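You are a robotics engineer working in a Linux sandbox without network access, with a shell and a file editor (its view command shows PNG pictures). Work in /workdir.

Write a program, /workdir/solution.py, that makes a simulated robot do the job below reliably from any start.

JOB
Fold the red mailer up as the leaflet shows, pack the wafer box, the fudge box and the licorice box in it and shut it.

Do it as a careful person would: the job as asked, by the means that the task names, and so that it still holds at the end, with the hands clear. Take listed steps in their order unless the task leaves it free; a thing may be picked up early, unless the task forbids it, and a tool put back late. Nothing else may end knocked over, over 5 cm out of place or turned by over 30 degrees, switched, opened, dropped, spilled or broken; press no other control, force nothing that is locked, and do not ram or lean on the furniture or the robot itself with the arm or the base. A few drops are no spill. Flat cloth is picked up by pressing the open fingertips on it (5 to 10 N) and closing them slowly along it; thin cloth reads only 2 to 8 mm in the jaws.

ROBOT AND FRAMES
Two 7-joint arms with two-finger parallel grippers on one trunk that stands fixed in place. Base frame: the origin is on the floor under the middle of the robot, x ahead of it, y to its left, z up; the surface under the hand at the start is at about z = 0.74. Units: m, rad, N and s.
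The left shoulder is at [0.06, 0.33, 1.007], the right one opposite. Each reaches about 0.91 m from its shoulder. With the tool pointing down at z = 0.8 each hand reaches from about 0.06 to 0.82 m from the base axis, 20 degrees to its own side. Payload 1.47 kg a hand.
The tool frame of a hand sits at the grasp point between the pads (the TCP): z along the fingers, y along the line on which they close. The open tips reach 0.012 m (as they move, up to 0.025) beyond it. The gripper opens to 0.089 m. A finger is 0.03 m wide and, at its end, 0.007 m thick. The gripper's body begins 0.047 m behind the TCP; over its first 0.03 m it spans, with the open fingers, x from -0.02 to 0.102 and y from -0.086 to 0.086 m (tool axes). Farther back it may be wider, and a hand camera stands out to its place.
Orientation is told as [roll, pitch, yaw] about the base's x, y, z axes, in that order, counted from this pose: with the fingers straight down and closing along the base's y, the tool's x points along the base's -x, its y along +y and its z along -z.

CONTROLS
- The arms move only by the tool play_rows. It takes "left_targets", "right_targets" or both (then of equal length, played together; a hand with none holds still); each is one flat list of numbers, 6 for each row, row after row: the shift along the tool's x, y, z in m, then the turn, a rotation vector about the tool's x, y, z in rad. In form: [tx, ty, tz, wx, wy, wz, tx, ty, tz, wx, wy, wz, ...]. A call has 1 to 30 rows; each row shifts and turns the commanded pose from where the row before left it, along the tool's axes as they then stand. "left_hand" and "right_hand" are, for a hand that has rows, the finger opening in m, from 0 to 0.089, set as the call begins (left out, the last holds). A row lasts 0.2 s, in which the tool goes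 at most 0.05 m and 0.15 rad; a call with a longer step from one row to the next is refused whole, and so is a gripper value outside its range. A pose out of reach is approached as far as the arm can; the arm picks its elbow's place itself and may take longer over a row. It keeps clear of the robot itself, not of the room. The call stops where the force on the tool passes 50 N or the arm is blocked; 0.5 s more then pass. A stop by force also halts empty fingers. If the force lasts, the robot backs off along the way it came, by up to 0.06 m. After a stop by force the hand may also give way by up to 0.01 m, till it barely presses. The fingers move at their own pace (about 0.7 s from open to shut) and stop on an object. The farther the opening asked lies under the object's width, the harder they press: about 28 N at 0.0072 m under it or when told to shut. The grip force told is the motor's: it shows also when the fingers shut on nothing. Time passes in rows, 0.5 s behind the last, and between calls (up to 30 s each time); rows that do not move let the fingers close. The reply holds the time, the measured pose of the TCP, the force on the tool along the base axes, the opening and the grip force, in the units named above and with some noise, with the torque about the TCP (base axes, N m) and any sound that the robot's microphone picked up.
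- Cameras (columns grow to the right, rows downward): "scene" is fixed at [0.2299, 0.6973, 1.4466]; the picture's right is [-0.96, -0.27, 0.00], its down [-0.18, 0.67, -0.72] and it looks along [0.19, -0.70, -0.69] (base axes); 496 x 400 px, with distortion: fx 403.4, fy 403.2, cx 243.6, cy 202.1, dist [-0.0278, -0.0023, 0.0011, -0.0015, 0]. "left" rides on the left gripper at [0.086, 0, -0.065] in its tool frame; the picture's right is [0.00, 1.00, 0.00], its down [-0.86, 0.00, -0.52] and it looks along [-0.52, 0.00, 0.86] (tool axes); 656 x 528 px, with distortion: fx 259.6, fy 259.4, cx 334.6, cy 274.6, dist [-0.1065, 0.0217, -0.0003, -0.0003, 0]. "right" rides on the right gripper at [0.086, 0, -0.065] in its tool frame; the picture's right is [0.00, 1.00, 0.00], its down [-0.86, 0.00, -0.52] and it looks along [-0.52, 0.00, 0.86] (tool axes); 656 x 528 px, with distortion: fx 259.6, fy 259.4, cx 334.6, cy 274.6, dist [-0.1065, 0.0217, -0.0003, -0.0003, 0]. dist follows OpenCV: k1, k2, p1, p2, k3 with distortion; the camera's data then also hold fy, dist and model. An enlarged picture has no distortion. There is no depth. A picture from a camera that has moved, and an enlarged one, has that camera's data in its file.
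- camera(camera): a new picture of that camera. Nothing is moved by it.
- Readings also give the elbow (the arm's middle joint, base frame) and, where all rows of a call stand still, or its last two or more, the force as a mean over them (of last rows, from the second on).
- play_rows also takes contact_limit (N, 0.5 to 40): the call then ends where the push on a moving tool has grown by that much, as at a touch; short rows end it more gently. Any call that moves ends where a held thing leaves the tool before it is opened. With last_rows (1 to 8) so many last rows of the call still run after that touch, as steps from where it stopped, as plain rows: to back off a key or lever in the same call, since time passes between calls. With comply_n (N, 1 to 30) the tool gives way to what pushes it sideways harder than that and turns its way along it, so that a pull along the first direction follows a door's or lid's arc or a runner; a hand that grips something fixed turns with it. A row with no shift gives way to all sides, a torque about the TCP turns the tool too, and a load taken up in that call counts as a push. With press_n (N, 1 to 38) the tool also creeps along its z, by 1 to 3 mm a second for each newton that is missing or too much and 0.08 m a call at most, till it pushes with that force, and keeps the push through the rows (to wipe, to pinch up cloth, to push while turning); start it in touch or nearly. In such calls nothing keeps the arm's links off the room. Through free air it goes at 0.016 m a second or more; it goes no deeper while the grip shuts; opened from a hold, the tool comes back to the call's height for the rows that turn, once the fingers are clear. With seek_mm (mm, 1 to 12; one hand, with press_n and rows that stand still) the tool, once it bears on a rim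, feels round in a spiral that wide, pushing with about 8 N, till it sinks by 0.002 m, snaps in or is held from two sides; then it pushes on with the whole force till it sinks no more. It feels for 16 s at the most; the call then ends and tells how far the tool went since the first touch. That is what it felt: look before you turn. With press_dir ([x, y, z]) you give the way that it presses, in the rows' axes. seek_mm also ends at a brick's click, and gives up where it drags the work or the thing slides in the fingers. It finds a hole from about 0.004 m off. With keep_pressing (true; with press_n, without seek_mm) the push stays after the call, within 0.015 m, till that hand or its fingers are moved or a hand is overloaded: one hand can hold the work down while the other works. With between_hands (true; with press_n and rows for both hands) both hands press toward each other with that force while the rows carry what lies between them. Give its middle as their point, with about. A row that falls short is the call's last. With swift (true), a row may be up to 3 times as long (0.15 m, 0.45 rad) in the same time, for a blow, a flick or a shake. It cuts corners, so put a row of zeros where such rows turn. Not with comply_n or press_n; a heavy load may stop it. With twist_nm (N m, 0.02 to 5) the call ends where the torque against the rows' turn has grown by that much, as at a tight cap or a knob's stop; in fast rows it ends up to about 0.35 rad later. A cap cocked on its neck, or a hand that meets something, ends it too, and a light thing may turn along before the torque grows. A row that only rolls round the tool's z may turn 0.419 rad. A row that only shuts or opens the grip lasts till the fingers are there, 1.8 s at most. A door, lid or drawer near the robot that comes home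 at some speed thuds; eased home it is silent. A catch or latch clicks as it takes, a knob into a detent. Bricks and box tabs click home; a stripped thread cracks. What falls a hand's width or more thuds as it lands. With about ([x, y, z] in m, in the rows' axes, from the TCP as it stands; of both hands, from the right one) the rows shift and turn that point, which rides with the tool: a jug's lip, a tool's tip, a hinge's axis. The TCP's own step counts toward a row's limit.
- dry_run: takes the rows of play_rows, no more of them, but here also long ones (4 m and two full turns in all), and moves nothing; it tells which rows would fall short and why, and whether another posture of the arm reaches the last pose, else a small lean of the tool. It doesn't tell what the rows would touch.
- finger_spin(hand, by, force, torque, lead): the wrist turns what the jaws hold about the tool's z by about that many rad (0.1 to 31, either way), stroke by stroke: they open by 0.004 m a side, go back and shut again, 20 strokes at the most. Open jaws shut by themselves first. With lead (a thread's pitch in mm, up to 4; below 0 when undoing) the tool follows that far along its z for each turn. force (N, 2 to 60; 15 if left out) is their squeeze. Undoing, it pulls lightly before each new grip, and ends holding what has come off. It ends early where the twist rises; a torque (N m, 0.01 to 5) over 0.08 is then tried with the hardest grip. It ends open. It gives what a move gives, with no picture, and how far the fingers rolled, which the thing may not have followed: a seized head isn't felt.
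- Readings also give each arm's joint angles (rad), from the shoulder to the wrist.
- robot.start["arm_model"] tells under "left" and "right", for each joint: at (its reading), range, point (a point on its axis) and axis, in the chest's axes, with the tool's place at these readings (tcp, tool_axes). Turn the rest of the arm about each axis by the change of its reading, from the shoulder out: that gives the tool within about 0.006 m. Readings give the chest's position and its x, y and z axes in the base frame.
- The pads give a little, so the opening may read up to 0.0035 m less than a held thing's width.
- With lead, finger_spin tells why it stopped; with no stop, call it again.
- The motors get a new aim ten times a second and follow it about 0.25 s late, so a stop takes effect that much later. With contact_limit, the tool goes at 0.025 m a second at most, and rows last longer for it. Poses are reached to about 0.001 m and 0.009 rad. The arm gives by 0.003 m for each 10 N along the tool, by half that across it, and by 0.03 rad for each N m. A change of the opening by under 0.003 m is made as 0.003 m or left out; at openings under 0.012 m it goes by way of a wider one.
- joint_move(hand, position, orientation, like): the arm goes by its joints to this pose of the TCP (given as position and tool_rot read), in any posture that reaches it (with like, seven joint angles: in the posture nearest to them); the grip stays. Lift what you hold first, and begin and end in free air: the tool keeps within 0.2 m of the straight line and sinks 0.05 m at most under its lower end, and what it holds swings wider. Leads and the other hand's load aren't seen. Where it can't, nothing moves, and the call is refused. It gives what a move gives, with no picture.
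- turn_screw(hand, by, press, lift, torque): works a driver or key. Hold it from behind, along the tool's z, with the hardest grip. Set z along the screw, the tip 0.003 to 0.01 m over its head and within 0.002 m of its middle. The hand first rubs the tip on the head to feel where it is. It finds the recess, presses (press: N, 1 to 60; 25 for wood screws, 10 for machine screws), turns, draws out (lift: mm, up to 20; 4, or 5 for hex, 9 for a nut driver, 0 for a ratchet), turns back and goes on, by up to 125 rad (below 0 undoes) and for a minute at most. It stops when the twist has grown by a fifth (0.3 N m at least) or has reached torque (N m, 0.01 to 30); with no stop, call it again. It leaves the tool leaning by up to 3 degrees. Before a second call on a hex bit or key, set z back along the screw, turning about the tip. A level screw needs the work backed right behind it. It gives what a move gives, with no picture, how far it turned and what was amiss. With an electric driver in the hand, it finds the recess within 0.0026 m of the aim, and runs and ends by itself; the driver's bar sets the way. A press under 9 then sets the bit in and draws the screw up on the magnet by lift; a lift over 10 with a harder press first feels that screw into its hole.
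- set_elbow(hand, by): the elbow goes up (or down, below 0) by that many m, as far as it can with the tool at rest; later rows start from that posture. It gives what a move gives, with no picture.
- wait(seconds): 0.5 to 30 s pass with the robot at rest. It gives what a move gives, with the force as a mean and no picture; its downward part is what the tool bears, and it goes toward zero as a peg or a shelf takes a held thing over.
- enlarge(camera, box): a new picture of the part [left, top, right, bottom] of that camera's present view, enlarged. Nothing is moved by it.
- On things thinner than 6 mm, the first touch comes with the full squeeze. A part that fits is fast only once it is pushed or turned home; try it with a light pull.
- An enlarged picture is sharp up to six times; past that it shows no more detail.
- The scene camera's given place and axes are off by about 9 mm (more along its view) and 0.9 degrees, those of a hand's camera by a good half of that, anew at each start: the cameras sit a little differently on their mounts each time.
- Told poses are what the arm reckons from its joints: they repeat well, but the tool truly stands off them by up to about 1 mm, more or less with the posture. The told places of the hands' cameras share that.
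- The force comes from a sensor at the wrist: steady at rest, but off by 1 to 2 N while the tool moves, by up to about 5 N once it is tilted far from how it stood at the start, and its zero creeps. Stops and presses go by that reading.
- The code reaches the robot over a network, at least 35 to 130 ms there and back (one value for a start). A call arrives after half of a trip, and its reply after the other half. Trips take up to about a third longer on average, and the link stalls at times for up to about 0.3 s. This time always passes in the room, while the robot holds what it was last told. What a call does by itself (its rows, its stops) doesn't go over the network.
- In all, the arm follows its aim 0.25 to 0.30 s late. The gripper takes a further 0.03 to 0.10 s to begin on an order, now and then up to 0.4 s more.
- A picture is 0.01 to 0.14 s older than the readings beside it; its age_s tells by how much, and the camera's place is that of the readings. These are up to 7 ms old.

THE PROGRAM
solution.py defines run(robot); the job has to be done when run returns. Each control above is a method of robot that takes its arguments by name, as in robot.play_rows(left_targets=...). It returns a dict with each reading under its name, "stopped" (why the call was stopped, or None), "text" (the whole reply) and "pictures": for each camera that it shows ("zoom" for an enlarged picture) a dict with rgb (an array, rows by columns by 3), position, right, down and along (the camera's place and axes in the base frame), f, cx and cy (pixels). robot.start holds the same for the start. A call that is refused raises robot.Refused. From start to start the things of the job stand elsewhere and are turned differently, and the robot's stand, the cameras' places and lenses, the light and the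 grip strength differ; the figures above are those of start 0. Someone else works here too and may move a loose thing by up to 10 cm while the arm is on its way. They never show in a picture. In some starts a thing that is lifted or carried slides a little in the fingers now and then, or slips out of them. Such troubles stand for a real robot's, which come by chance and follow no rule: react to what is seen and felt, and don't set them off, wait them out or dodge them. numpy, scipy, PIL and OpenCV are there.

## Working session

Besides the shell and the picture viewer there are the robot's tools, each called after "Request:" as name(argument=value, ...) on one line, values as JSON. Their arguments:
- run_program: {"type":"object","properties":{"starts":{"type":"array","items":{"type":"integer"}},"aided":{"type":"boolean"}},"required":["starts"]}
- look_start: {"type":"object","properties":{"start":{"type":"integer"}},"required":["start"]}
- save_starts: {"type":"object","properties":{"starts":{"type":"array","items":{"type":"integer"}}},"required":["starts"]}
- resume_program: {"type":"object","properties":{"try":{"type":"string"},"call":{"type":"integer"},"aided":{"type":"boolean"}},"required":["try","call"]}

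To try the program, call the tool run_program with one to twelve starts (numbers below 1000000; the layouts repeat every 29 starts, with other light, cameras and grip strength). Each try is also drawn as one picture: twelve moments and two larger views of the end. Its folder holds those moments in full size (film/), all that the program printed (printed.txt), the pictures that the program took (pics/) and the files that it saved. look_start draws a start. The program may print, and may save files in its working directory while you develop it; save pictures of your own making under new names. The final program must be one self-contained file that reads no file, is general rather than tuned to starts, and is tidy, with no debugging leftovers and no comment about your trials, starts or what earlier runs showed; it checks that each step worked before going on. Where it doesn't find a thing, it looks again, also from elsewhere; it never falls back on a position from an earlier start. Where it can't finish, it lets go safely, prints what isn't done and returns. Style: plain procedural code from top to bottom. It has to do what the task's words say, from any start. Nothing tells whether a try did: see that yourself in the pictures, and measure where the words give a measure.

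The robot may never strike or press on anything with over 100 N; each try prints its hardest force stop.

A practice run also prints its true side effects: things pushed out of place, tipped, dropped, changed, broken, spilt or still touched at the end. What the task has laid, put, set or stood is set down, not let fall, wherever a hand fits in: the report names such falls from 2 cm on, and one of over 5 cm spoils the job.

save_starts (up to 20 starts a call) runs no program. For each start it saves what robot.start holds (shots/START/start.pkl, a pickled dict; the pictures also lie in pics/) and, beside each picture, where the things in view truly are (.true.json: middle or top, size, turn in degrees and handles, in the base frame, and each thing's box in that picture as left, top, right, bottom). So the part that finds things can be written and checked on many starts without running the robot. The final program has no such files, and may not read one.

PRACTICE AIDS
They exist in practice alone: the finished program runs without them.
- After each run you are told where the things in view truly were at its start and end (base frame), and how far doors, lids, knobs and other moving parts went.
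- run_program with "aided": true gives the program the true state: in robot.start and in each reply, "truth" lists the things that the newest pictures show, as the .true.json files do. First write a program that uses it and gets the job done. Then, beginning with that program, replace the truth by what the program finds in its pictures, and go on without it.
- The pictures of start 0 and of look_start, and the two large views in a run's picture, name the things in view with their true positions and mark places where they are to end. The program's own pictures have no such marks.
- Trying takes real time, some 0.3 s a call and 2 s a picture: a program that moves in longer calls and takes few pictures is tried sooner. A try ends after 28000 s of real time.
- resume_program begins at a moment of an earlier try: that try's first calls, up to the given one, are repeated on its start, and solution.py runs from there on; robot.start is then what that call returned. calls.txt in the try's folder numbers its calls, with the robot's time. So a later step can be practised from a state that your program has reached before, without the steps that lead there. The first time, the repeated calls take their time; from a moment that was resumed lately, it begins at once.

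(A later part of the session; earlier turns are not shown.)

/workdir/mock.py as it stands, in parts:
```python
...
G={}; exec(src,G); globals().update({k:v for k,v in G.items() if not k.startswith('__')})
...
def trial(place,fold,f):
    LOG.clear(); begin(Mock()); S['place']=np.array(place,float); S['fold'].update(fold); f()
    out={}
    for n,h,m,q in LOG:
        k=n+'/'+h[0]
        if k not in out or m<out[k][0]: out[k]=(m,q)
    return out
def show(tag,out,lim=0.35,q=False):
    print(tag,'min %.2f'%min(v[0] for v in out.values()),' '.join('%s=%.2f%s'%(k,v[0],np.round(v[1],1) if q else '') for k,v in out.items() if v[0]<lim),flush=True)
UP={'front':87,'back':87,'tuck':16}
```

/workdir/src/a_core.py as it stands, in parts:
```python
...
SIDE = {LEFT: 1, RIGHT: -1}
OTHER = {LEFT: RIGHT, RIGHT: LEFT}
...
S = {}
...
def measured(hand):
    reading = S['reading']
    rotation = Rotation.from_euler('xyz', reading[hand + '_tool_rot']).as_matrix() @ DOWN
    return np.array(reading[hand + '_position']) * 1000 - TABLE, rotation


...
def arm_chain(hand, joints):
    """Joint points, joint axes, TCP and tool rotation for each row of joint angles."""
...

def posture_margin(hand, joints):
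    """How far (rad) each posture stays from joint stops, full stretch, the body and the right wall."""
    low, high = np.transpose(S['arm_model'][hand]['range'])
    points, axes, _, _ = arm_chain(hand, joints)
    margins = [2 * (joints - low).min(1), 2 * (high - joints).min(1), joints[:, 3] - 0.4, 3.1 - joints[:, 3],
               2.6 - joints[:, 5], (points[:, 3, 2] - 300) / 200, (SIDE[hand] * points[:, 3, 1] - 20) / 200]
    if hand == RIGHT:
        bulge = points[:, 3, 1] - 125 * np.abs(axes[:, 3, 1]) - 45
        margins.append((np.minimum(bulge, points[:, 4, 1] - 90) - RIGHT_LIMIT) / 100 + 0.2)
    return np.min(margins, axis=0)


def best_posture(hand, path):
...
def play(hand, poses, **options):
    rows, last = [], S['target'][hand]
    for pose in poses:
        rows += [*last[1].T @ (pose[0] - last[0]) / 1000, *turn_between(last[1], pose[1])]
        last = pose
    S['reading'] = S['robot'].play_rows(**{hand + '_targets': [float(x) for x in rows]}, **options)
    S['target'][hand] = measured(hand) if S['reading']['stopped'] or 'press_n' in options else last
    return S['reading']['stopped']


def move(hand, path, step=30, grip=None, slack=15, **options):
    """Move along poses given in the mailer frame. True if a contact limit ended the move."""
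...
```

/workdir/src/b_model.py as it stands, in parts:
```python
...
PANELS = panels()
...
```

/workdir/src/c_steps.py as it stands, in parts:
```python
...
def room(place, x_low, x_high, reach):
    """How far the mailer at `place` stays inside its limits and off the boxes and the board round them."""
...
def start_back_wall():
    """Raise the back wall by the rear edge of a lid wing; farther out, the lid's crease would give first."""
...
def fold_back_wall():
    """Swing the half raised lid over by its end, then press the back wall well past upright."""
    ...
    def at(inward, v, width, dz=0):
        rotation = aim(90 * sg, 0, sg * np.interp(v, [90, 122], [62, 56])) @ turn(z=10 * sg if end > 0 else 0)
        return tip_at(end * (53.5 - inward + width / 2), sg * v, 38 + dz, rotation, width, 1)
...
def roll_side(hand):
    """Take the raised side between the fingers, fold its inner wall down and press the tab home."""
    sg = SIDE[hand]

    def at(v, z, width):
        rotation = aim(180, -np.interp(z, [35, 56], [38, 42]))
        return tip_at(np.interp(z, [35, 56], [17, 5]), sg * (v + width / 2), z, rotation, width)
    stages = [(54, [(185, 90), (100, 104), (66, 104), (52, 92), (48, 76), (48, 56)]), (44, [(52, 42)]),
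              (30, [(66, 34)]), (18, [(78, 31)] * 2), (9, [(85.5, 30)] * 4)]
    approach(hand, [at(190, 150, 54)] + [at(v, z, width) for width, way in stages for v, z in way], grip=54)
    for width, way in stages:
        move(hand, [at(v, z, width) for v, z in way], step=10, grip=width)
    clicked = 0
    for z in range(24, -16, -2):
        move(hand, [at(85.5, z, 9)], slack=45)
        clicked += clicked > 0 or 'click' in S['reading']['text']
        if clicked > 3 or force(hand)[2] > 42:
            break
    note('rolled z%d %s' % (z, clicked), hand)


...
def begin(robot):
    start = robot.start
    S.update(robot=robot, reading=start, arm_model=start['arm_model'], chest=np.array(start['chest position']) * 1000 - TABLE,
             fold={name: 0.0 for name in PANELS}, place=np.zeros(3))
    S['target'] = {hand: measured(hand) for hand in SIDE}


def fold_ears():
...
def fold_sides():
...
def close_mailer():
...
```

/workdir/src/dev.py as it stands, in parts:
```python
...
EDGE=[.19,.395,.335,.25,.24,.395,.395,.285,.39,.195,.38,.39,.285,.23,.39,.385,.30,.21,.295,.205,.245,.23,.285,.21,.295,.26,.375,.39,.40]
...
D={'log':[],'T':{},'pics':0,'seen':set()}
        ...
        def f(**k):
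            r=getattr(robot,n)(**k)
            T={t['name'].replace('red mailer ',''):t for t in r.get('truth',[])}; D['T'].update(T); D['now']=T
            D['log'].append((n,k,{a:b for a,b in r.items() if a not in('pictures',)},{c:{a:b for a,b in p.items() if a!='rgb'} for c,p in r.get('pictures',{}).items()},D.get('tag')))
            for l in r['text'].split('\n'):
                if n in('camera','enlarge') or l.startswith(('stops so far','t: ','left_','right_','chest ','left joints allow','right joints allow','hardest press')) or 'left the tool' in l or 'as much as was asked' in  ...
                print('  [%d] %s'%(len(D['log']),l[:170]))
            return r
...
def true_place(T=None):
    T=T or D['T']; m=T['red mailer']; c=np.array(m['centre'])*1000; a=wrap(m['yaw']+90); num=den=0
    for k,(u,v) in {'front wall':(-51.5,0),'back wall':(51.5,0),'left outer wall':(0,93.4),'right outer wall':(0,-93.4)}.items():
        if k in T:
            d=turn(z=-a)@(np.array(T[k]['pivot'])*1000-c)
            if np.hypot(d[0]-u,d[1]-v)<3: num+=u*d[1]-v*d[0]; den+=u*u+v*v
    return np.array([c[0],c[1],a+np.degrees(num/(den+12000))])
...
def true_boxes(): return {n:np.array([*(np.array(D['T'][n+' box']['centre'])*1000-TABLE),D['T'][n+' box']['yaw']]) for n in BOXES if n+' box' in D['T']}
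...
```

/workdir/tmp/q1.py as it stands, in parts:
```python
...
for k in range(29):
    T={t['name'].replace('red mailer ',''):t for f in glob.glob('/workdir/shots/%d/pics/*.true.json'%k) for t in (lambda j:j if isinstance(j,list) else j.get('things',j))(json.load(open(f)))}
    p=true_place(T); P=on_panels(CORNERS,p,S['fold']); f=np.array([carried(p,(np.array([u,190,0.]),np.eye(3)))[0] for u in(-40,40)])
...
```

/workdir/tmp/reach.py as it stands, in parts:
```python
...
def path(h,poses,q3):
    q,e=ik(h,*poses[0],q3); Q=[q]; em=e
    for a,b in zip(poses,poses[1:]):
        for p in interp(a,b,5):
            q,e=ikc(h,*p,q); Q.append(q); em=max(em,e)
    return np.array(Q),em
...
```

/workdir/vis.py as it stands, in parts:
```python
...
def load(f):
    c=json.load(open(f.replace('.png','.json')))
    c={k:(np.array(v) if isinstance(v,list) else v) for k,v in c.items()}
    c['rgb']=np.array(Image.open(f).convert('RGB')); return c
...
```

```bash
cd /workdir; cat tmp/lg.py; cat tmp/q2.py; cat mock.py; cat off.py
```

```text
import sys,pickle,glob,numpy as np
sys.path.insert(0,'/workdir')
from off import *
np.set_printoptions(precision=1,suppress=True,linewidth=220)
d=glob.glob('/workdir/runs/%s'%(sys.argv[1].replace(':','_start') if ':' in sys.argv[1] else sys.argv[1]+'_*'))[0]; L=pickle.load(open(d+'/log.pkl','rb')); a,b=int(sys.argv[2]),int(sys.argv[3]); TT={}; last={}
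for i in range(0,min(b,len(L))):
    n,k,r,p,tag=L[i]
    TT.update({t['name'].replace('red mailer ',''):t for t in r.get('truth',[])})
    if i<a-1: continue
    h=k.get('hand') or ('left' if 'left_targets' in k else 'right' if 'right_targets' in k else None)
    o='%d %s'%(i+1,n[:5]); S['place']=true_place(TT); S['reading']=r
    if h: o+=' %s n%d %s tip%s F%s w%.0f'%(h[0],len(k.get(h+'_targets',[]))//6,''.join('%s%s'%(x[0],k[x]) for x in('press_n','contact_limit') if x in k),tip_now(h),force(h).round(0),opening(h))
    if h and 'o' in sys.argv[4:]: o+=' other%s F%s'%(measured(OTHER[h])[0],force(OTHER[h]).round(0))
    if h and 'q' in sys.argv[4:]: o+=' q%s'%np.round(r[h+'_joint angles'],2).tolist()
    F=true_fold(TT); ch={k:v for k,v in F.items() if abs(v-last.get(k,0))>1.5}; last.update(ch)
    if np.abs(S['place']-last.get('place',0)).max()>1.2: o+=' M%s'%S['place']; last['place']=S['place']
    print(o,' '.join('%s=%.0f'%(short(k),v) for k,v in ch.items()),tag or '')
import sys; sys.path.insert(0,'/workdir')
from off import *
np.set_printoptions(precision=2)
S.update(arm_model=ARM,chest=np.array([0,0,267.]))
def pts(h,q):
    p,a,t,R=arm_chain(h,np.array([q])); p=p[0]
    seg=lambda a,b,n:a+np.linspace(0,1,n)[:,None]*(b-a)
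    return {'upper':seg(p[1],p[3],6),'fore':seg(p[3],p[4],8),'wrist':seg(p[4],p[6],3),'hand':seg(p[6],t[0]-60*R[0][:,2],4)}
for run in sys.argv[1:]:
    L=pickle.load(open('/workdir/runs/%s/log.pkl'%run,'rb')); last=None
    for i,(n,k,r,p,tag) in enumerate(L):
        if 'left_joint angles' not in r: continue
        A=pts(LEFT,r['left_joint angles']); B=pts(RIGHT,r['right_joint angles'])
        d={a+'-'+b:np.linalg.norm(A[a][:,None]-B[b],axis=2).min() for a in A for b in B}
        near={k:int(v) for k,v in d.items() if v<(150 if k=='hand-hand' else 200)}
        bad=[l[:60] for l in r['text'].split('\n') if 'leant' in l or 'other arm' in l]
        key=tuple(near)
        if (near and key!=last) or (bad and i<397): print(run,i+1,near,bad,*((np.array(r['left_joint angles']),r['left_elbow'],r['right_elbow']) if bad else ()))
        last=key
# kinematic mock: runs the steps with a teleporting robot, records posture margins
import sys, pickle, numpy as np, time
src=''.join(open('/workdir/src/'+f).read() for f in ('a_core.py','b_model.py','c_steps.py'))
G={}; exec(src,G); globals().update({k:v for k,v in G.items() if not k.startswith('__')})
LOG=[]
class Mock:
    def __init__(s):
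        s.start=pickle.load(open('/workdir/shots/4/start.pkl','rb')); s.r={k:v for k,v in s.start.items() if k!='pictures'}; s.r['text']='click'
    def setp(s,h,p,R):
        s.r=dict(s.r); s.r[h+'_position']=p; s.r[h+'_tool_rot']=Rotation.from_matrix(R@DOWN).as_euler('xyz')
    def play_rows(s,**k):
        h='left' if 'left_targets' in k else 'right'; p=np.array(s.r[h+'_position']); R=Rotation.from_euler('xyz',s.r[h+'_tool_rot']).as_matrix()@DOWN
        rows=np.reshape(k[h+'_targets'],(-1,6))
        if 'contact_limit' in k: rows=rows[:max(1,len(rows)//2)]
        q=np.array([s.r[h+'_joint angles']]); m=9
        for r in rows:
            p=p+R@r[:3]; R=R@Rotation.from_rotvec(r[3:]).as_matrix()
            q,e=follow(h,q,(p*1000-TABLE,R),3); mm=(posture_margin(h,q)-e/10)[0]
            if mm<m: m=mm; qm=q[0]
        s.setp(h,p,R); s.r[h+'_joint angles']=q[0]; s.r['stopped']='touch' if 'contact_limit' in k else None
        if 'press_dir' in k: s.r[h+'_ft_force']=-10*R@k['press_dir']
        LOG.append((name(),h,m,qm)); return s.r
    def joint_move(s,hand,position,orientation,like):
        s.setp(hand,np.array(position),Rotation.from_euler('xyz',orientation).as_matrix()@DOWN); s.r[hand+'_joint angles']=like; return s.r
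    def wait(s,seconds): return s.r
def name():
    f=sys._getframe(2); n=[]
    while f: n.append(f.f_code.co_name); f=f.f_back
    n=[x for x in n if x not in('play','move','touch','approach','set_grip','press_down','<module>','main','trial','<lambda>')]
    return n[0] if n[0]!='pin' else 'pin:'+n[1]
G['look']=lambda *a,**k:None; G['note']=lambda *a,**k:None
def trial(place,fold,f):
    LOG.clear(); begin(Mock()); S['place']=np.array(place,float); S['fold'].update(fold); f()
    out={}
    for n,h,m,q in LOG:
        k=n+'/'+h[0]
        if k not in out or m<out[k][0]: out[k]=(m,q)
    return out
def show(tag,out,lim=0.35,q=False):
    print(tag,'min %.2f'%min(v[0] for v in out.values()),' '.join('%s=%.2f%s'%(k,v[0],np.round(v[1],1) if q else '') for k,v in out.items() if v[0]<lim),flush=True)
UP={'front':87,'back':87,'tuck':16}
# offline access to the program's vision
import sys,glob,json,pickle,numpy as np,cv2,time
from PIL import Image
np.set_printoptions(precision=1,suppress=True,linewidth=200)
src=''.join(open(f).read() for f in ['/workdir/src/a_core.py']+sorted(glob.glob('/workdir/src/b_*.py'))+['/workdir/src/c_steps.py','/workdir/src/dev.py'])
exec(src,globals())
def loadpic(f):
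    c=json.load(open(f.replace('.png','.json'))); c['rgb']=np.array(Image.open(f).convert('RGB'))
    if c.get('dist') is None: c.pop('dist',None)
    n=f.split('_')[-1][:-4]; s=prepare('scene' if n=='zoom' else n,c); s['file']=f; return s
def reset(): S['mount']={c:np.zeros(6) for c in('left','right','scene')}; S['fold']={n:0. for n in PANELS}
def overlay(shot,place,fold,matches=True):
    im=np.clip(shot['rgb'],0,255).astype(np.uint8).copy(); m=silhouette(shot,place,fold)
    cv2.drawContours(im,cv2.findContours(m,cv2.RETR_LIST,cv2.CHAIN_APPROX_NONE)[0],-1,(0,255,255),1)
    if matches:
        for p in outline_matches(shot,place,fold,3)[2]: cv2.circle(im,tuple(int(round(x)) for x in p),1,(0,0,255),-1)
    return im
def topview(shot,place,ur,vr,res,z=3):
    u=np.arange(*ur,res); v=np.arange(vr[1],vr[0],-res); P=np.stack([*np.meshgrid(u,v),np.full((len(v),len(u)),z)],-1)@turn(z=place[2]).T+[place[0],place[1],0]
    return cv2.remap(shot['rgb'],project(shot,P).astype(np.float32),None,cv2.INTER_CUBIC)
def sheet(ims,cols,out,sc=1):
    h=max(i.shape[0] for i in ims); w=max(i.shape[1] for i in ims); M=np.zeros((h*((len(ims)+cols-1)//cols),w*cols,3),np.uint8)
    for k,i in enumerate(ims): M[k//cols*h:k//cols*h+i.shape[0],k%cols*w:k%cols*w+i.shape[1]]=np.clip(i,0,255)
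    Image.fromarray(cv2.resize(M,None,fx=sc,fy=sc,interpolation=cv2.INTER_AREA)).save(out)
reset()
```

View /workdir/start0/pics/000_scene.png

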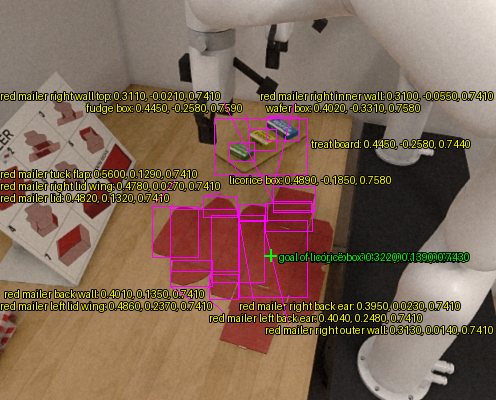

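```bash
cd /workdir && python3 - <<'E'
import re
p='src/a_core.py'; s=open(p).read()
s=s.replace('''def posture_margin(hand, joints):
    """How far (rad) each posture stays from joint stops, full stretch, the body and the right wall."""
    low, high = np.transpose(S['arm_model'][hand]['range'])
    points, axes, _, _ = arm_chain(hand, joints)
    margins = [2 * (joints - low).min(1), 2 * (high - joints).min(1), joints[:, 3] - 0.4, 3.1 - joints[:, 3],
               2.6 - joints[:, 5], (points[:, 3, 2] - 300) / 200, (SIDE[hand] * points[:, 3, 1] - 20) / 200]
''','''def posture_margin(hand, joints):
    """How far (rad) each posture stays from joint stops, full stretch, the body, the other arm and the right wall."""
    low, high = np.transpose(S['arm_model'][hand]['range'])
    points, axes, _, _ = arm_chain(hand, joints)
    other = arm_chain(OTHER[hand], np.array([S['reading'][OTHER[hand] + '_joint angles']]))[0][0]
    other = np.concatenate([np.linspace(other[3], other[4], 8), np.linspace(other[4], other[6], 3)])
    forearm = np.linspace(points[:, 3], points[:, 4], 6, axis=1)[:, :5]
    apart = np.linalg.norm(forearm[:, :, None] - other, axis=3).min((1, 2))
    margins = [2 * (joints - low).min(1), 2 * (high - joints).min(1), joints[:, 3] - 0.4, 3.1 - joints[:, 3],
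               2.6 - joints[:, 5], (points[:, 3, 2] - 300) / 200, (SIDE[hand] * points[:, 3, 1] - 20) / 200,
               (apart - 175) / 100]
''')
s=s.replace('''    S['target'][hand] = measured(hand) if S['reading']['stopped'] or 'press_n' in options else last
''','''    S['target'][hand] = measured(hand) if S['reading']['stopped'] or 'press_n' in options else last
    S['clicks'] += 'click' in S['reading']['text']
''')
open(p,'w').write(s)
p='src/c_steps.py'; s=open(p).read()
s=s.replace('''    clicked = 0
    for z in range(24, -16, -2):
        move(hand, [at(85.5, z, 9)], slack=45)
        clicked += clicked > 0 or 'click' in S['reading']['text']
''','''    clicked = S['clicks'] = 0
    for z in range(24, -16, -2):
        move(hand, [at(85.5, z, 9)], slack=45)
        clicked += S['clicks'] > 0
''')
s=s.replace("fold={name: 0.0 for name in PANELS}, place=np.zeros(3))","fold={name: 0.0 for name in PANELS}, place=np.zeros(3), clicks=0)")
open(p,'w').write(s)
E
cat tmp/m1.py; grep -n "click" runs/085_start17/printed.txt runs/085_start1/printed.txt
```

```text
import sys; sys.path.insert(0,'/workdir')
from mock import *
for x,y in ((350,130),(350,220),(450,150),(540,130),(540,200)):
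    show('front %d %d'%(x,y),trial((x,y,0),{},fold_front_wall),q=True)
for x,y,a in ((340,130,0),(340,220,0),(340,220,10),(420,150,0),(450,130,0),(450,130,15),(460,200,0),(460,200,15)):
    show('back %d %d %d'%(x,y,a),trial((x,y,a),{'front':87},fold_back_wall),q=True)
for x,y,a in ((470,130,0),(470,220,0),(420,150,0),(520,150,0),(450,280,0)):
    show('ears %d %d %d'%(x,y,a),trial((x,y,a),UP,lambda:(fold_ears(),fold_sides(),close_mailer())),q=True)
runs/085_start17/printed.txt:34:  [372] heard: click
runs/085_start1/printed.txt:39:  [389] heard: click
runs/085_start1/printed.txt:41:  [415] heard: click
```

```bash
cd /workdir && cat > tmp/m2.py <<'E'
import sys; sys.path.insert(0,'/workdir')
from mock import *
S['boxes']={}
def wrapb(f):
    def g():
        S['held at']={h:measured(h)[0] for h in SIDE}; f()
    return g
G['lift_edge']=lambda *a:None
for x,y,a in ((468,252,-11),(500,170,0),(500,230,0),(470,200,-10),(520,150,10),(500,270,0)):
    show('ears %d %d %d'%(x,y,a),trial((x,y,a),UP,wrapb(lambda:(fold_ears(),fold_sides(),close_mailer()))),q=True,lim=0.3)
for x,y in ((350,130),(350,220),(450,150),(540,130),(540,200),(400,260)):
    show('front %d %d'%(x,y),trial((x,y,0),{},wrapb(fold_front_wall)),q=True,lim=.3)
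for x,y,a in ((340,140,0),(340,220,0),(400,250,-10),(420,150,0),(450,130,0),(500,170,0),(500,230,0)):
    show('back %d %d %d'%(x,y,a),trial((x,y,a),{'front':87,'back':35},wrapb(lambda:(start_back_wall(),fold_back_wall()))),q=True,lim=.3)
E
time python3 tmp/m2.py
```

```text
ears 468 252 -11 min -0.34 rise/l=-0.06[-1.7 -0.6  1.8  2.4  1.1  0.8  2.3] rise/r=-0.34[ 1.3 -0.2 -0.7  2.3  1.1  0.6 -1.8] fold_ear/r=0.30[-1.4 -0.9  2.2  2.2  2.5  1.1 -2.3] raise_side/r=0.29[ 0.1  0.   0.5  2.5  1.9  0.7 -2.5] roll_side/r=-0.17[ 0.5  0.8  0.8  1.7 -1.4  1.2  2.1] fold_sides/r=0.15[ 0.5  0.9  0.7  1.7 -1.4  1.1  2.1] release_side/l=0.29[ 1.1 -1.  -1.5  2.8 -1.9  0.5  0.9] shut_lid/l=0.25[ 1.3 -1.1 -1.5  2.9 -2.   0.8  2.7]
ears 500 170 0 min 0.04 rise/r=0.10[ 0.8  0.1 -0.6  2.   1.1  1.2 -2.1] raise_side/r=0.04[-1.4 -1.4  1.5  2.   1.4  1.5 -1.8] shut_lid/l=0.27[-1.1 -0.4  1.5  2.8 -0.3 -0.2  2.4]
ears 500 230 0 min 0.13 rise/r=0.23[ 0.6  0.1 -0.3  1.9  1.2  1.1 -2. ] raise_side/r=0.19[-1.5 -1.1  1.8  1.7  1.2  1.3 -1.5] shut_lid/l=0.13[ 1.6 -1.3 -1.5  2.8 -2.   1.2  3. ]
ears 470 200 -10 min 0.13 rise/l=0.27[ 1.  -0.9 -1.2  2.8 -1.6  0.6  1. ] rise/r=0.13[ 0.4  0.2 -0.3  1.9 -1.9 -1.1  1. ] fold_ear/r=0.29[-2.  -0.9  2.2  2.4 -1.1 -1.5  0.5] raise_side/r=0.15[-1.2 -1.2  1.6  2.   1.3  1.4 -1.4] release_side/l=0.29[ 1.2 -0.9 -1.5  2.8 -2.   0.6  1.2] shut_lid/l=0.27[ 1.5 -1.2 -1.5  2.8 -2.   1.   2.9]
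ears 520 150 10 min 0.25 rise/l=0.29[-0.1 -0.3  0.3  2.8 -1.1  0.2  1.4] rise/r=0.25[ 0.4  0.4 -0.3  1.5  1.1  1.5 -2.1]
ears 500 270 0 min 0.20 rise/r=0.20[ 0.9  0.8 -0.   0.7  0.   1.5 -2.1] pin:pin_floor/r=0.25[ 0.9  0.8  0.   0.7  0.   1.5 -2.1] shut_lid/l=0.24[ 1.4 -1.3 -1.5  2.8 -2.   1.1  2.9]
front 350 130 min 0.48 
front 350 220 min 0.45 
front 450 150 min 0.53 
front 540 130 min 0.53 
front 540 200 min 0.53 
front 400 260 min 0.53 
back 340 140 0 min 0.41 
back 340 220 0 min -0.02 pin:start_back_wall/r=-0.02[ 1.1  0.4 -0.   1.7  0.   0.7 -2. ] fold_back_wall/l=0.26[ 0.5 -0.7  0.2  2.8  0.1  1.  -2.6]
back 400 250 -10 min -0.27 rise/r=-0.05[-1.2 -1.5  1.7  1.5  1.7  1.2 -2.6] pin:start_back_wall/r=-0.27[-1.3 -1.3  1.5  1.3  1.5  1.4 -2.5] rise/l=0.25[-1.5  0.7  1.5  1.8 -0.5  1.3 -2.9] start_back_wall/l=0.26[-1.5  0.7  1.4  1.9 -0.5  1.3 -2.9]
back 420 150 0 min -0.02 pin:start_back_wall/r=-0.02[ 0.9  0.3 -0.   1.8  0.1  0.7 -2.3]
back 450 130 0 min -0.07 pin:start_back_wall/r=-0.07[ 0.9  0.3  0.   1.8  0.2  0.7 -2.4]
back 500 170 0 min -0.64 pin:start_back_wall/r=-0.64[ 0.9  0.5 -0.   1.5  0.2  0.8 -2.4] rise/l=0.20[-1.   0.4  0.8  1.7 -0.   1.2 -3. ] start_back_wall/l=0.20[-0.9  0.4  0.8  1.8 -0.   1.1 -3. ]
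back 500 230 0 min -0.76 rise/r=0.01[ 1.6  1.4 -1.4  1.2  1.6  1.2 -2.8] pin:start_back_wall/r=-0.76[ 1.5  1.2 -1.5  1.1  1.5  1.4 -2.7]
real	0m35.586s
user	0m35.479s
sys	0m0.096s
```

```bash
cd /workdir && cat > tmp/goals.py <<'E'
import sys; sys.path.insert(0,'/workdir')
from off import *
def goal(best,x_low,x_high,reach=230):
    x_high = max(x_high, x_low + 20)
    places = [np.array([x, y, yaw]) for x in np.linspace(x_low + 10, x_high - 10, 7) for y in range(140, 300, 10) for yaw in range(-15, 11, 5)]
    g=min(places, key=lambda place: np.linalg.norm((place - best) / (40, 40, 10)) + max(0, 9 - room(place, x_low, x_high, reach)))
    return g,room(g,x_low,x_high,reach)
for k in range(29):
    T={}
    for f in glob.glob('/workdir/shots/%d/pics/*.true.json'%k):
        j=json.load(open(f)); j=j if isinstance(j,list) else j.get('things',j)
        T.update({t['name'].replace('red mailer ',''):t for t in j})
    D['T']=T; S['boxes']=true_boxes(); near=EDGE[k]*1000; far=near+450
    a=goal((490,170,0),near+130,min(far-285,560)); b=goal((490,170,0),near+60,min(far-285,510),267 if far>760 else 230); c=goal((500,170,0),max(near+60,455),min(far-175,530),267)
    print(k,true_place().round(0),int(near),len(S['boxes']),a[0].round(0),b[0].round(0),c[0].round(0),'%.0f'%c[1],np.array([b[:2] for b in S['boxes'].values()]).round(0).tolist())
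E
python3 tmp/goals.py
```

```text
0 [318. 139.  -2.] 190 3 [345. 170.   0.] [345. 170.   0.] [465. 180.   0.] 10 [[489.0, -185.0], [445.0, -258.0], [402.0, -331.0]]
1 [559. 110.  51.] 395 3 [535. 170.   0.] [488. 170.   0.] [502. 170.   0.] 28 [[542.0, -271.0], [607.0, -325.0], [673.0, -379.0]]
2 [526.  63.  53.] 335 3 [490. 170.   0.] [490. 180.   0.] [502. 180.   0.] 12 [[538.0, -176.0], [557.0, -259.0], [576.0, -342.0]]
3 [413.  24. -34.] 250 3 [405. 170.   0.] [405. 170.   0.] [498. 170.   0.] 27 [[341.0, -391.0], [414.0, -349.0], [488.0, -306.0]]
4 [410.  77.  -1.] 240 3 [395. 170.   0.] [395. 170.   0.] [498. 170.   0.] 17 [[554.0, -250.0], [469.0, -247.0], [384.0, -244.0]]
5 [539. 146. -26.] 395 3 [535. 170.   0.] [488. 170.   0.] [502. 170.   0.] 28 [[632.0, -183.0], [689.0, -246.0], [745.0, -310.0]]
6 [560. 141.  -4.] 395 3 [535. 170.   0.] [488. 170.   0.] [502. 170.   0.] 28 [[662.0, -170.0], [732.0, -218.0], [802.0, -266.0]]
7 [467. 112.  30.] 285 3 [440. 170.   0.] [440. 170.   0.] [502. 170.   0.] 28 [[601.0, -333.0], [536.0, -278.0], [471.0, -223.0]]
8 [559. 191.  16.] 390 3 [530. 170.   0.] [487. 190.   0.] [502. 190.   0.] 13 [[649.0, -225.0], [569.0, -198.0], [488.0, -170.0]]
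9 [354. 171.  29.] 195 3 [350. 170.   0.] [350. 170.   0.] [465. 170.   0.] 10 [[479.0, -199.0], [397.0, -177.0], [315.0, -156.0]]
10 [554. 108. -37.] 380 3 [520. 170.   0.] [492. 170.   0.] [502. 170.   0.] 17 [[505.0, -194.0], [568.0, -252.0], [630.0, -309.0]]
11 [503. 151.   4.] 390 3 [530. 170.   0.] [487. 170.   0.] [502. 170.   0.] 28 [[664.0, -283.0], [584.0, -254.0], [504.0, -225.0]]
12 [510.  27.  64.] 285 3 [440. 170.   0.] [440. 170.   0.] [502. 170.   0.] 28 [[593.0, -244.0], [580.0, -328.0], [567.0, -412.0]]
13 [440. 136. -35.] 230 3 [385. 170.   0.] [385. 170.   0.] [495. 200.   0.] 10 [[507.0, -162.0], [446.0, -221.0], [385.0, -280.0]]
14 [582.  86.  30.] 390 3 [530. 170.   0.] [487. 170.   0.] [502. 170.   0.] 9 [[577.0, -163.0], [597.0, -245.0], [618.0, -328.0]]
15 [502. 178.   6.] 385 3 [525. 170.   0.] [492. 170.   0.] [502. 170.   0.] 28 [[543.0, -261.0], [625.0, -239.0], [707.0, -216.0]]
16 [475. 156.  11.] 300 3 [455. 190.   0.] [455. 190.   0.] [502. 200.   0.] 10 [[575.0, -181.0], [493.0, -157.0], [412.0, -133.0]]
17 [306. 197.  -3.] 210 3 [365. 170.   0.] [365. 170.   0.] [472. 250. -10.] 9 [[408.0, -207.0], [459.0, -139.0], [510.0, -71.0]]
18 [448. 173.  38.] 295 3 [450. 170.   0.] [450. 170.   0.] [492. 180.  -5.] 9 [[555.0, -147.0], [475.0, -176.0], [396.0, -206.0]]
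19 [353. 152. -20.] 205 3 [360. 170.   0.] [360. 170.   0.] [470. 200.   0.] 10 [[400.0, -155.0], [485.0, -164.0], [569.0, -174.0]]
20 [392. 153.  13.] 245 3 [400. 170.   0.] [400. 170.   0.] [502. 170.   0.] 18 [[418.0, -231.0], [376.0, -304.0], [333.0, -378.0]]
21 [356. 216.   7.] 230 3 [385. 170.   0.] [385. 170.   0.] [485. 200.  -5.] 10 [[527.0, -142.0], [467.0, -203.0], [407.0, -263.0]]
22 [447. 102.  21.] 285 3 [440. 170.   0.] [440. 170.   0.] [502. 170.   0.] 28 [[526.0, -240.0], [477.0, -309.0], [428.0, -378.0]]
23 [366. 168. -27.] 210 3 [365. 170.   0.] [365. 170.   0.] [475. 170.   0.] 10 [[590.0, -183.0], [506.0, -192.0], [421.0, -201.0]]
24 [433. 155. -28.] 295 3 [450. 170.   0.] [450. 170.   0.] [483. 180.  -5.] 11 [[451.0, -192.0], [530.0, -160.0], [609.0, -129.0]]
25 [461. 172. -47.] 260 3 [415. 170.   0.] [415. 170.   0.] [502. 170.   0.] 28 [[399.0, -180.0], [475.0, -217.0], [552.0, -254.0]]
26 [557.  37. -35.] 375 3 [515. 170.   0.] [491. 170.   0.] [502. 170.   0.] 28 [[512.0, -227.0], [558.0, -299.0], [603.0, -371.0]]
27 [524. 153.  -3.] 390 3 [530. 170.   0.] [487. 170.   0.] [502. 170.   0.] 28 [[529.0, -220.0], [612.0, -236.0], [695.0, -252.0]]
28 [605. 130.  57.] 400 3 [540. 170.   0.] [490. 170.   0.] [503. 170.   0.] 27 [[483.0, -252.0], [557.0, -210.0], [631.0, -169.0]]
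```

```bash
cd /workdir && cat runs/085_start17/printed.txt | cut -c1-200 | head -60; python3 tmp/lg.py 085:17 345 375 | cut -c1-170
```

```text
[306.  197.   -3.1] (210.0, 660.0)
31 slid: F [-6.  4. 19.] w76  [ 55. -32.   1.]
  moved [-6.1 -4.  -1.9] -> [361. 165.  -2.]
57 peel out 0.6 floor 0.0: F [-12.  -2.   2.] w0 front=30 
68 peel out 1.0 floor -7.9: F [-5.  1.  2.] w0 front=61 
69 front up: F [-3.  1.  1.] w0 front=82 
70 front over: F [-9. -6. 14.] w0 lfe=-20 front=145 rfe=-20 
  moved [-7.   1.  -0.2] -> [353.  167.   -2.1]
100 peel out 0.7 floor 0.2: F [-0.  0.  0.] w0 lfe=-16 front=88 rfe=-16 
110 peel out 0.4 floor -0.2: F [4. 1. 0.] w0 back=23 lid=13 lw=13 
120 peel out 1.1 floor -7.8: F [5. 1. 1.] w0  
121 back up: F [ 1.  0. -0.] w0 back=79 lid=8 
  moved [11.  -2.   0.2] -> [364.  167.   -1.9]
  moved [-11.    1.   -0.2] -> [353.  168.   -2.1]
145 back 135: F [ 1. -0.  0.] w0 back=131 lw=0 
146 back over: F [ 3.  1. 13.] w0 back=140 lid=11 rbe=-6 
164 slid: F [-6. -5. 18.] w76 back=79 lid=0 lbe=-8 [ 76.   66.  -10.9]
  moved [-14.2   3.   -4.9] -> [430.  234.  -12.8]
178 slid: F [-6. -6. 19.] w76  [38.  18.   1.7]
  moved [-6.4  0.9 -1.2] -> [468.  252.  -11.3]
183 walls:  
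205 ear: F [ 0. -2.  2.] w9 back=94 lid=-3 rw=-3 rbe=167 
219 ear: F [0. 0. 0.] w8 back=85 rbe=96 rfe=168 
249 ear: F [-2.  0.  3.] w9 back=91 lbe=172 rfe=97 
263 ear: F [ 2.  0. -0.] w10 back=86 lbe=99 lfe=163 
269 ears: lfe=94 
281 peel out 0.3 floor 0.0: F [-1. 11.  5.] w0 li=22 lt=14 
292 peel out 0.2 floor -5.9: F [0. 3. 1.] w0 li=44 
294 side up: F [0. 7. 5.] w0 lo=91 lt=24 lfe=109 
322 peel out 0.4 floor 0.0: F [ -1. -14.   5.] w0 lo=48 rt=13 li=28 lt=11 lfe=94 ri=16 
332 peel out 0.5 floor -1.9: F [ 1. -8.  4.] w0 ri=21 
343 peel out 1.1 floor -6.2: F [ 0. -4.  2.] w0 ri=31 
345 side up: F [ 0. -2.  3.] w0 ro=91 ri=52 
  [372] heard: click
379 rolled z-6 0: F [ -6. -21.  42.] w12 back=88 rbe=91 rt=16 rfe=91 ri=86 
  moved [2. 9. 1.] -> [474.  264.  -10.2]
  [391] the left forearm leant on something, up to 13 N
  [395] left hand out of reach, approached as far as the arm can: row 1 (row 1: the arm would meet the other arm; short by 0.005 m and 0.0 rad)
414 rolled z-14 0: F [1. 0. 0.] w10 lbe=90 lo=90 rt=95 li=120 lfe=90 
422 sides: lo=52 li=74 
431 picked licorice: F [ 0.  1. -0.] w40 lt=33 
432 stage True:  
433 stage True:  
434 stage True:  
435 stage True:  
439 down licorice: F [0. 0. 0.] w40  
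   [  8.9 -29.8  12. ] 0.0660134992139092 0
454 picked fudge: F [ 0.  0. -0.] w43  
458 down fudge: F [ 0.  1. -0.] w43 lo=44 li=87 
   [ 8.7 28.2 13. ] 0.2465577507871899 0
473 picked wafer: F [ 0.  0. -1.] w43 li=74 
477 down wafer: F [ 1.  1. -0.] w43  
   [ 4.1 -0.2 32. ] -89.15647253252524 2
507 wing: F [-0. -0.  1.] w10 rw=166 lo=39 li=88 lt=37 
531 tuck: F [-0.  1.  3.] w6 lid=4 rw=95 tuck=101 lo=42 li=74 lt=33 lfe=93 
534 tuck rest: F [1. 0. 0.] w30 tuck=47 
547 wing: F [-1.  5. 13.] w10 lid=6 lw=5 rt=92 [-20.    8.   12.2]
  moved [-22.   13.   15.2] -> [451.  276.    4.1]
563 entered: F [ 2. -1.  3.] w42 lid=69 lw=-9 tuck=104 li=89 
569 pressed: F [ 5.  1. 11.] w60 lid=87 lw=-15 tuck=93 [-10.    0.    0.8]
345 play_ r n12  tip[-18.2 -73.9  89.8] F[ 0. -2.  3.] w0 M[472.  256.  -11.2] back=85 rbe=96 lbe=99 ro=91 lo=48 rt=15 li=28 lt=11 lfe=94 front=88 rfe=97 ri=52 
346 wait  
347 play_ r n12  tip[ -20.5 -252.2  193.3] F[ 0.  1. -1.] w0 ro=48 
348 camer  raise_side:fold_sides
349 camer  raise_side:fold_sides
350 camer  raise_side:fold_sides
351 play_ r n4  tip[ -19.6 -253.2  289. ] F[ 1.  1. -1.] w0  
352 joint r n0  tip[   6.4 -217.4  291.7] F[ 0.  1. -1.] w0  
353 camer  approach:roll_side
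354 camer  approach:roll_side
355 camer  approach:roll_side
356 play_ r n6  tip[   6.  -216.3  148. ] F[ 0.  1. -0.] w54 ri=27 
357 play_ r n26  tip[  5.4 -74.7  54.5] F[0. 1. 1.] w54 ro=90 ri=104 
358 play_ r n2  tip[ 12.4 -75.   40.9] F[-1.  1.  0.] w44 rbe=91 ro=88 rfe=94 ri=122 
359 play_ r n2  tip[ 15.8 -80.4  35.1] F[-1.  1.  2.] w28 ro=90 rfe=91 ri=138 
360 play_ r n2  tip[ 15.6 -84.5  33.5] F[0. 7. 1.] w20 ri=132 
361 play_ r n4  tip[ 15.6 -88.9  31.5] F[-0.  4.  1.] w12 ri=124 
362 play_ r n1  tip[ 15.9 -89.2  29.5] F[-1. -1.  8.] w11 ri=123 
363 play_ r n1  tip[ 16.6 -89.7  24.8] F[-1.  1.  5.] w10  
364 play_ r n1  tip[ 16.9 -90.1  23.8] F[-1. -1.  6.] w9 ri=120 
365 play_ r n1  tip[ 16.5 -90.2  22.9] F[ 1.  3. -0.] w9 ri=117 
366 play_ r n1  tip[ 16.5 -90.2  22.9] F[-2. -3.  9.] w9  
367 play_ r n1  tip[ 16.5 -90.2  22.9] F[-2. -5. 12.] w9  
368 play_ r n1  tip[ 16.5 -90.   22.9] F[-3. -7. 16.] w9  
369 play_ r n1  tip[ 16.8 -90.   22.8] F[-4. -9. 19.] w9  
370 play_ r n1  tip[ 16.8 -89.9  22.5] F[ -5. -10.  22.] w9 ri=114 
371 play_ r n1  tip[ 16.9 -89.8  22. ] F[ -5. -11.  23.] w10 ri=108 
372 play_ r n1  tip[ 17.1 -89.6  19.5] F[-1. -3.  3.] w10 back=88 rfe=90 ri=87 
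373 play_ r n1  tip[ 17.7 -88.8  19.4] F[ -2. -11.  24.] w11 ri=86 
374 play_ r n1  tip[ 17.7 -88.7  19.4] F[ -4. -13.  28.] w11  
375 play_ r n1  tip[ 17.7 -88.7  19.3] F[ -3. -14.  31.] w11  
```

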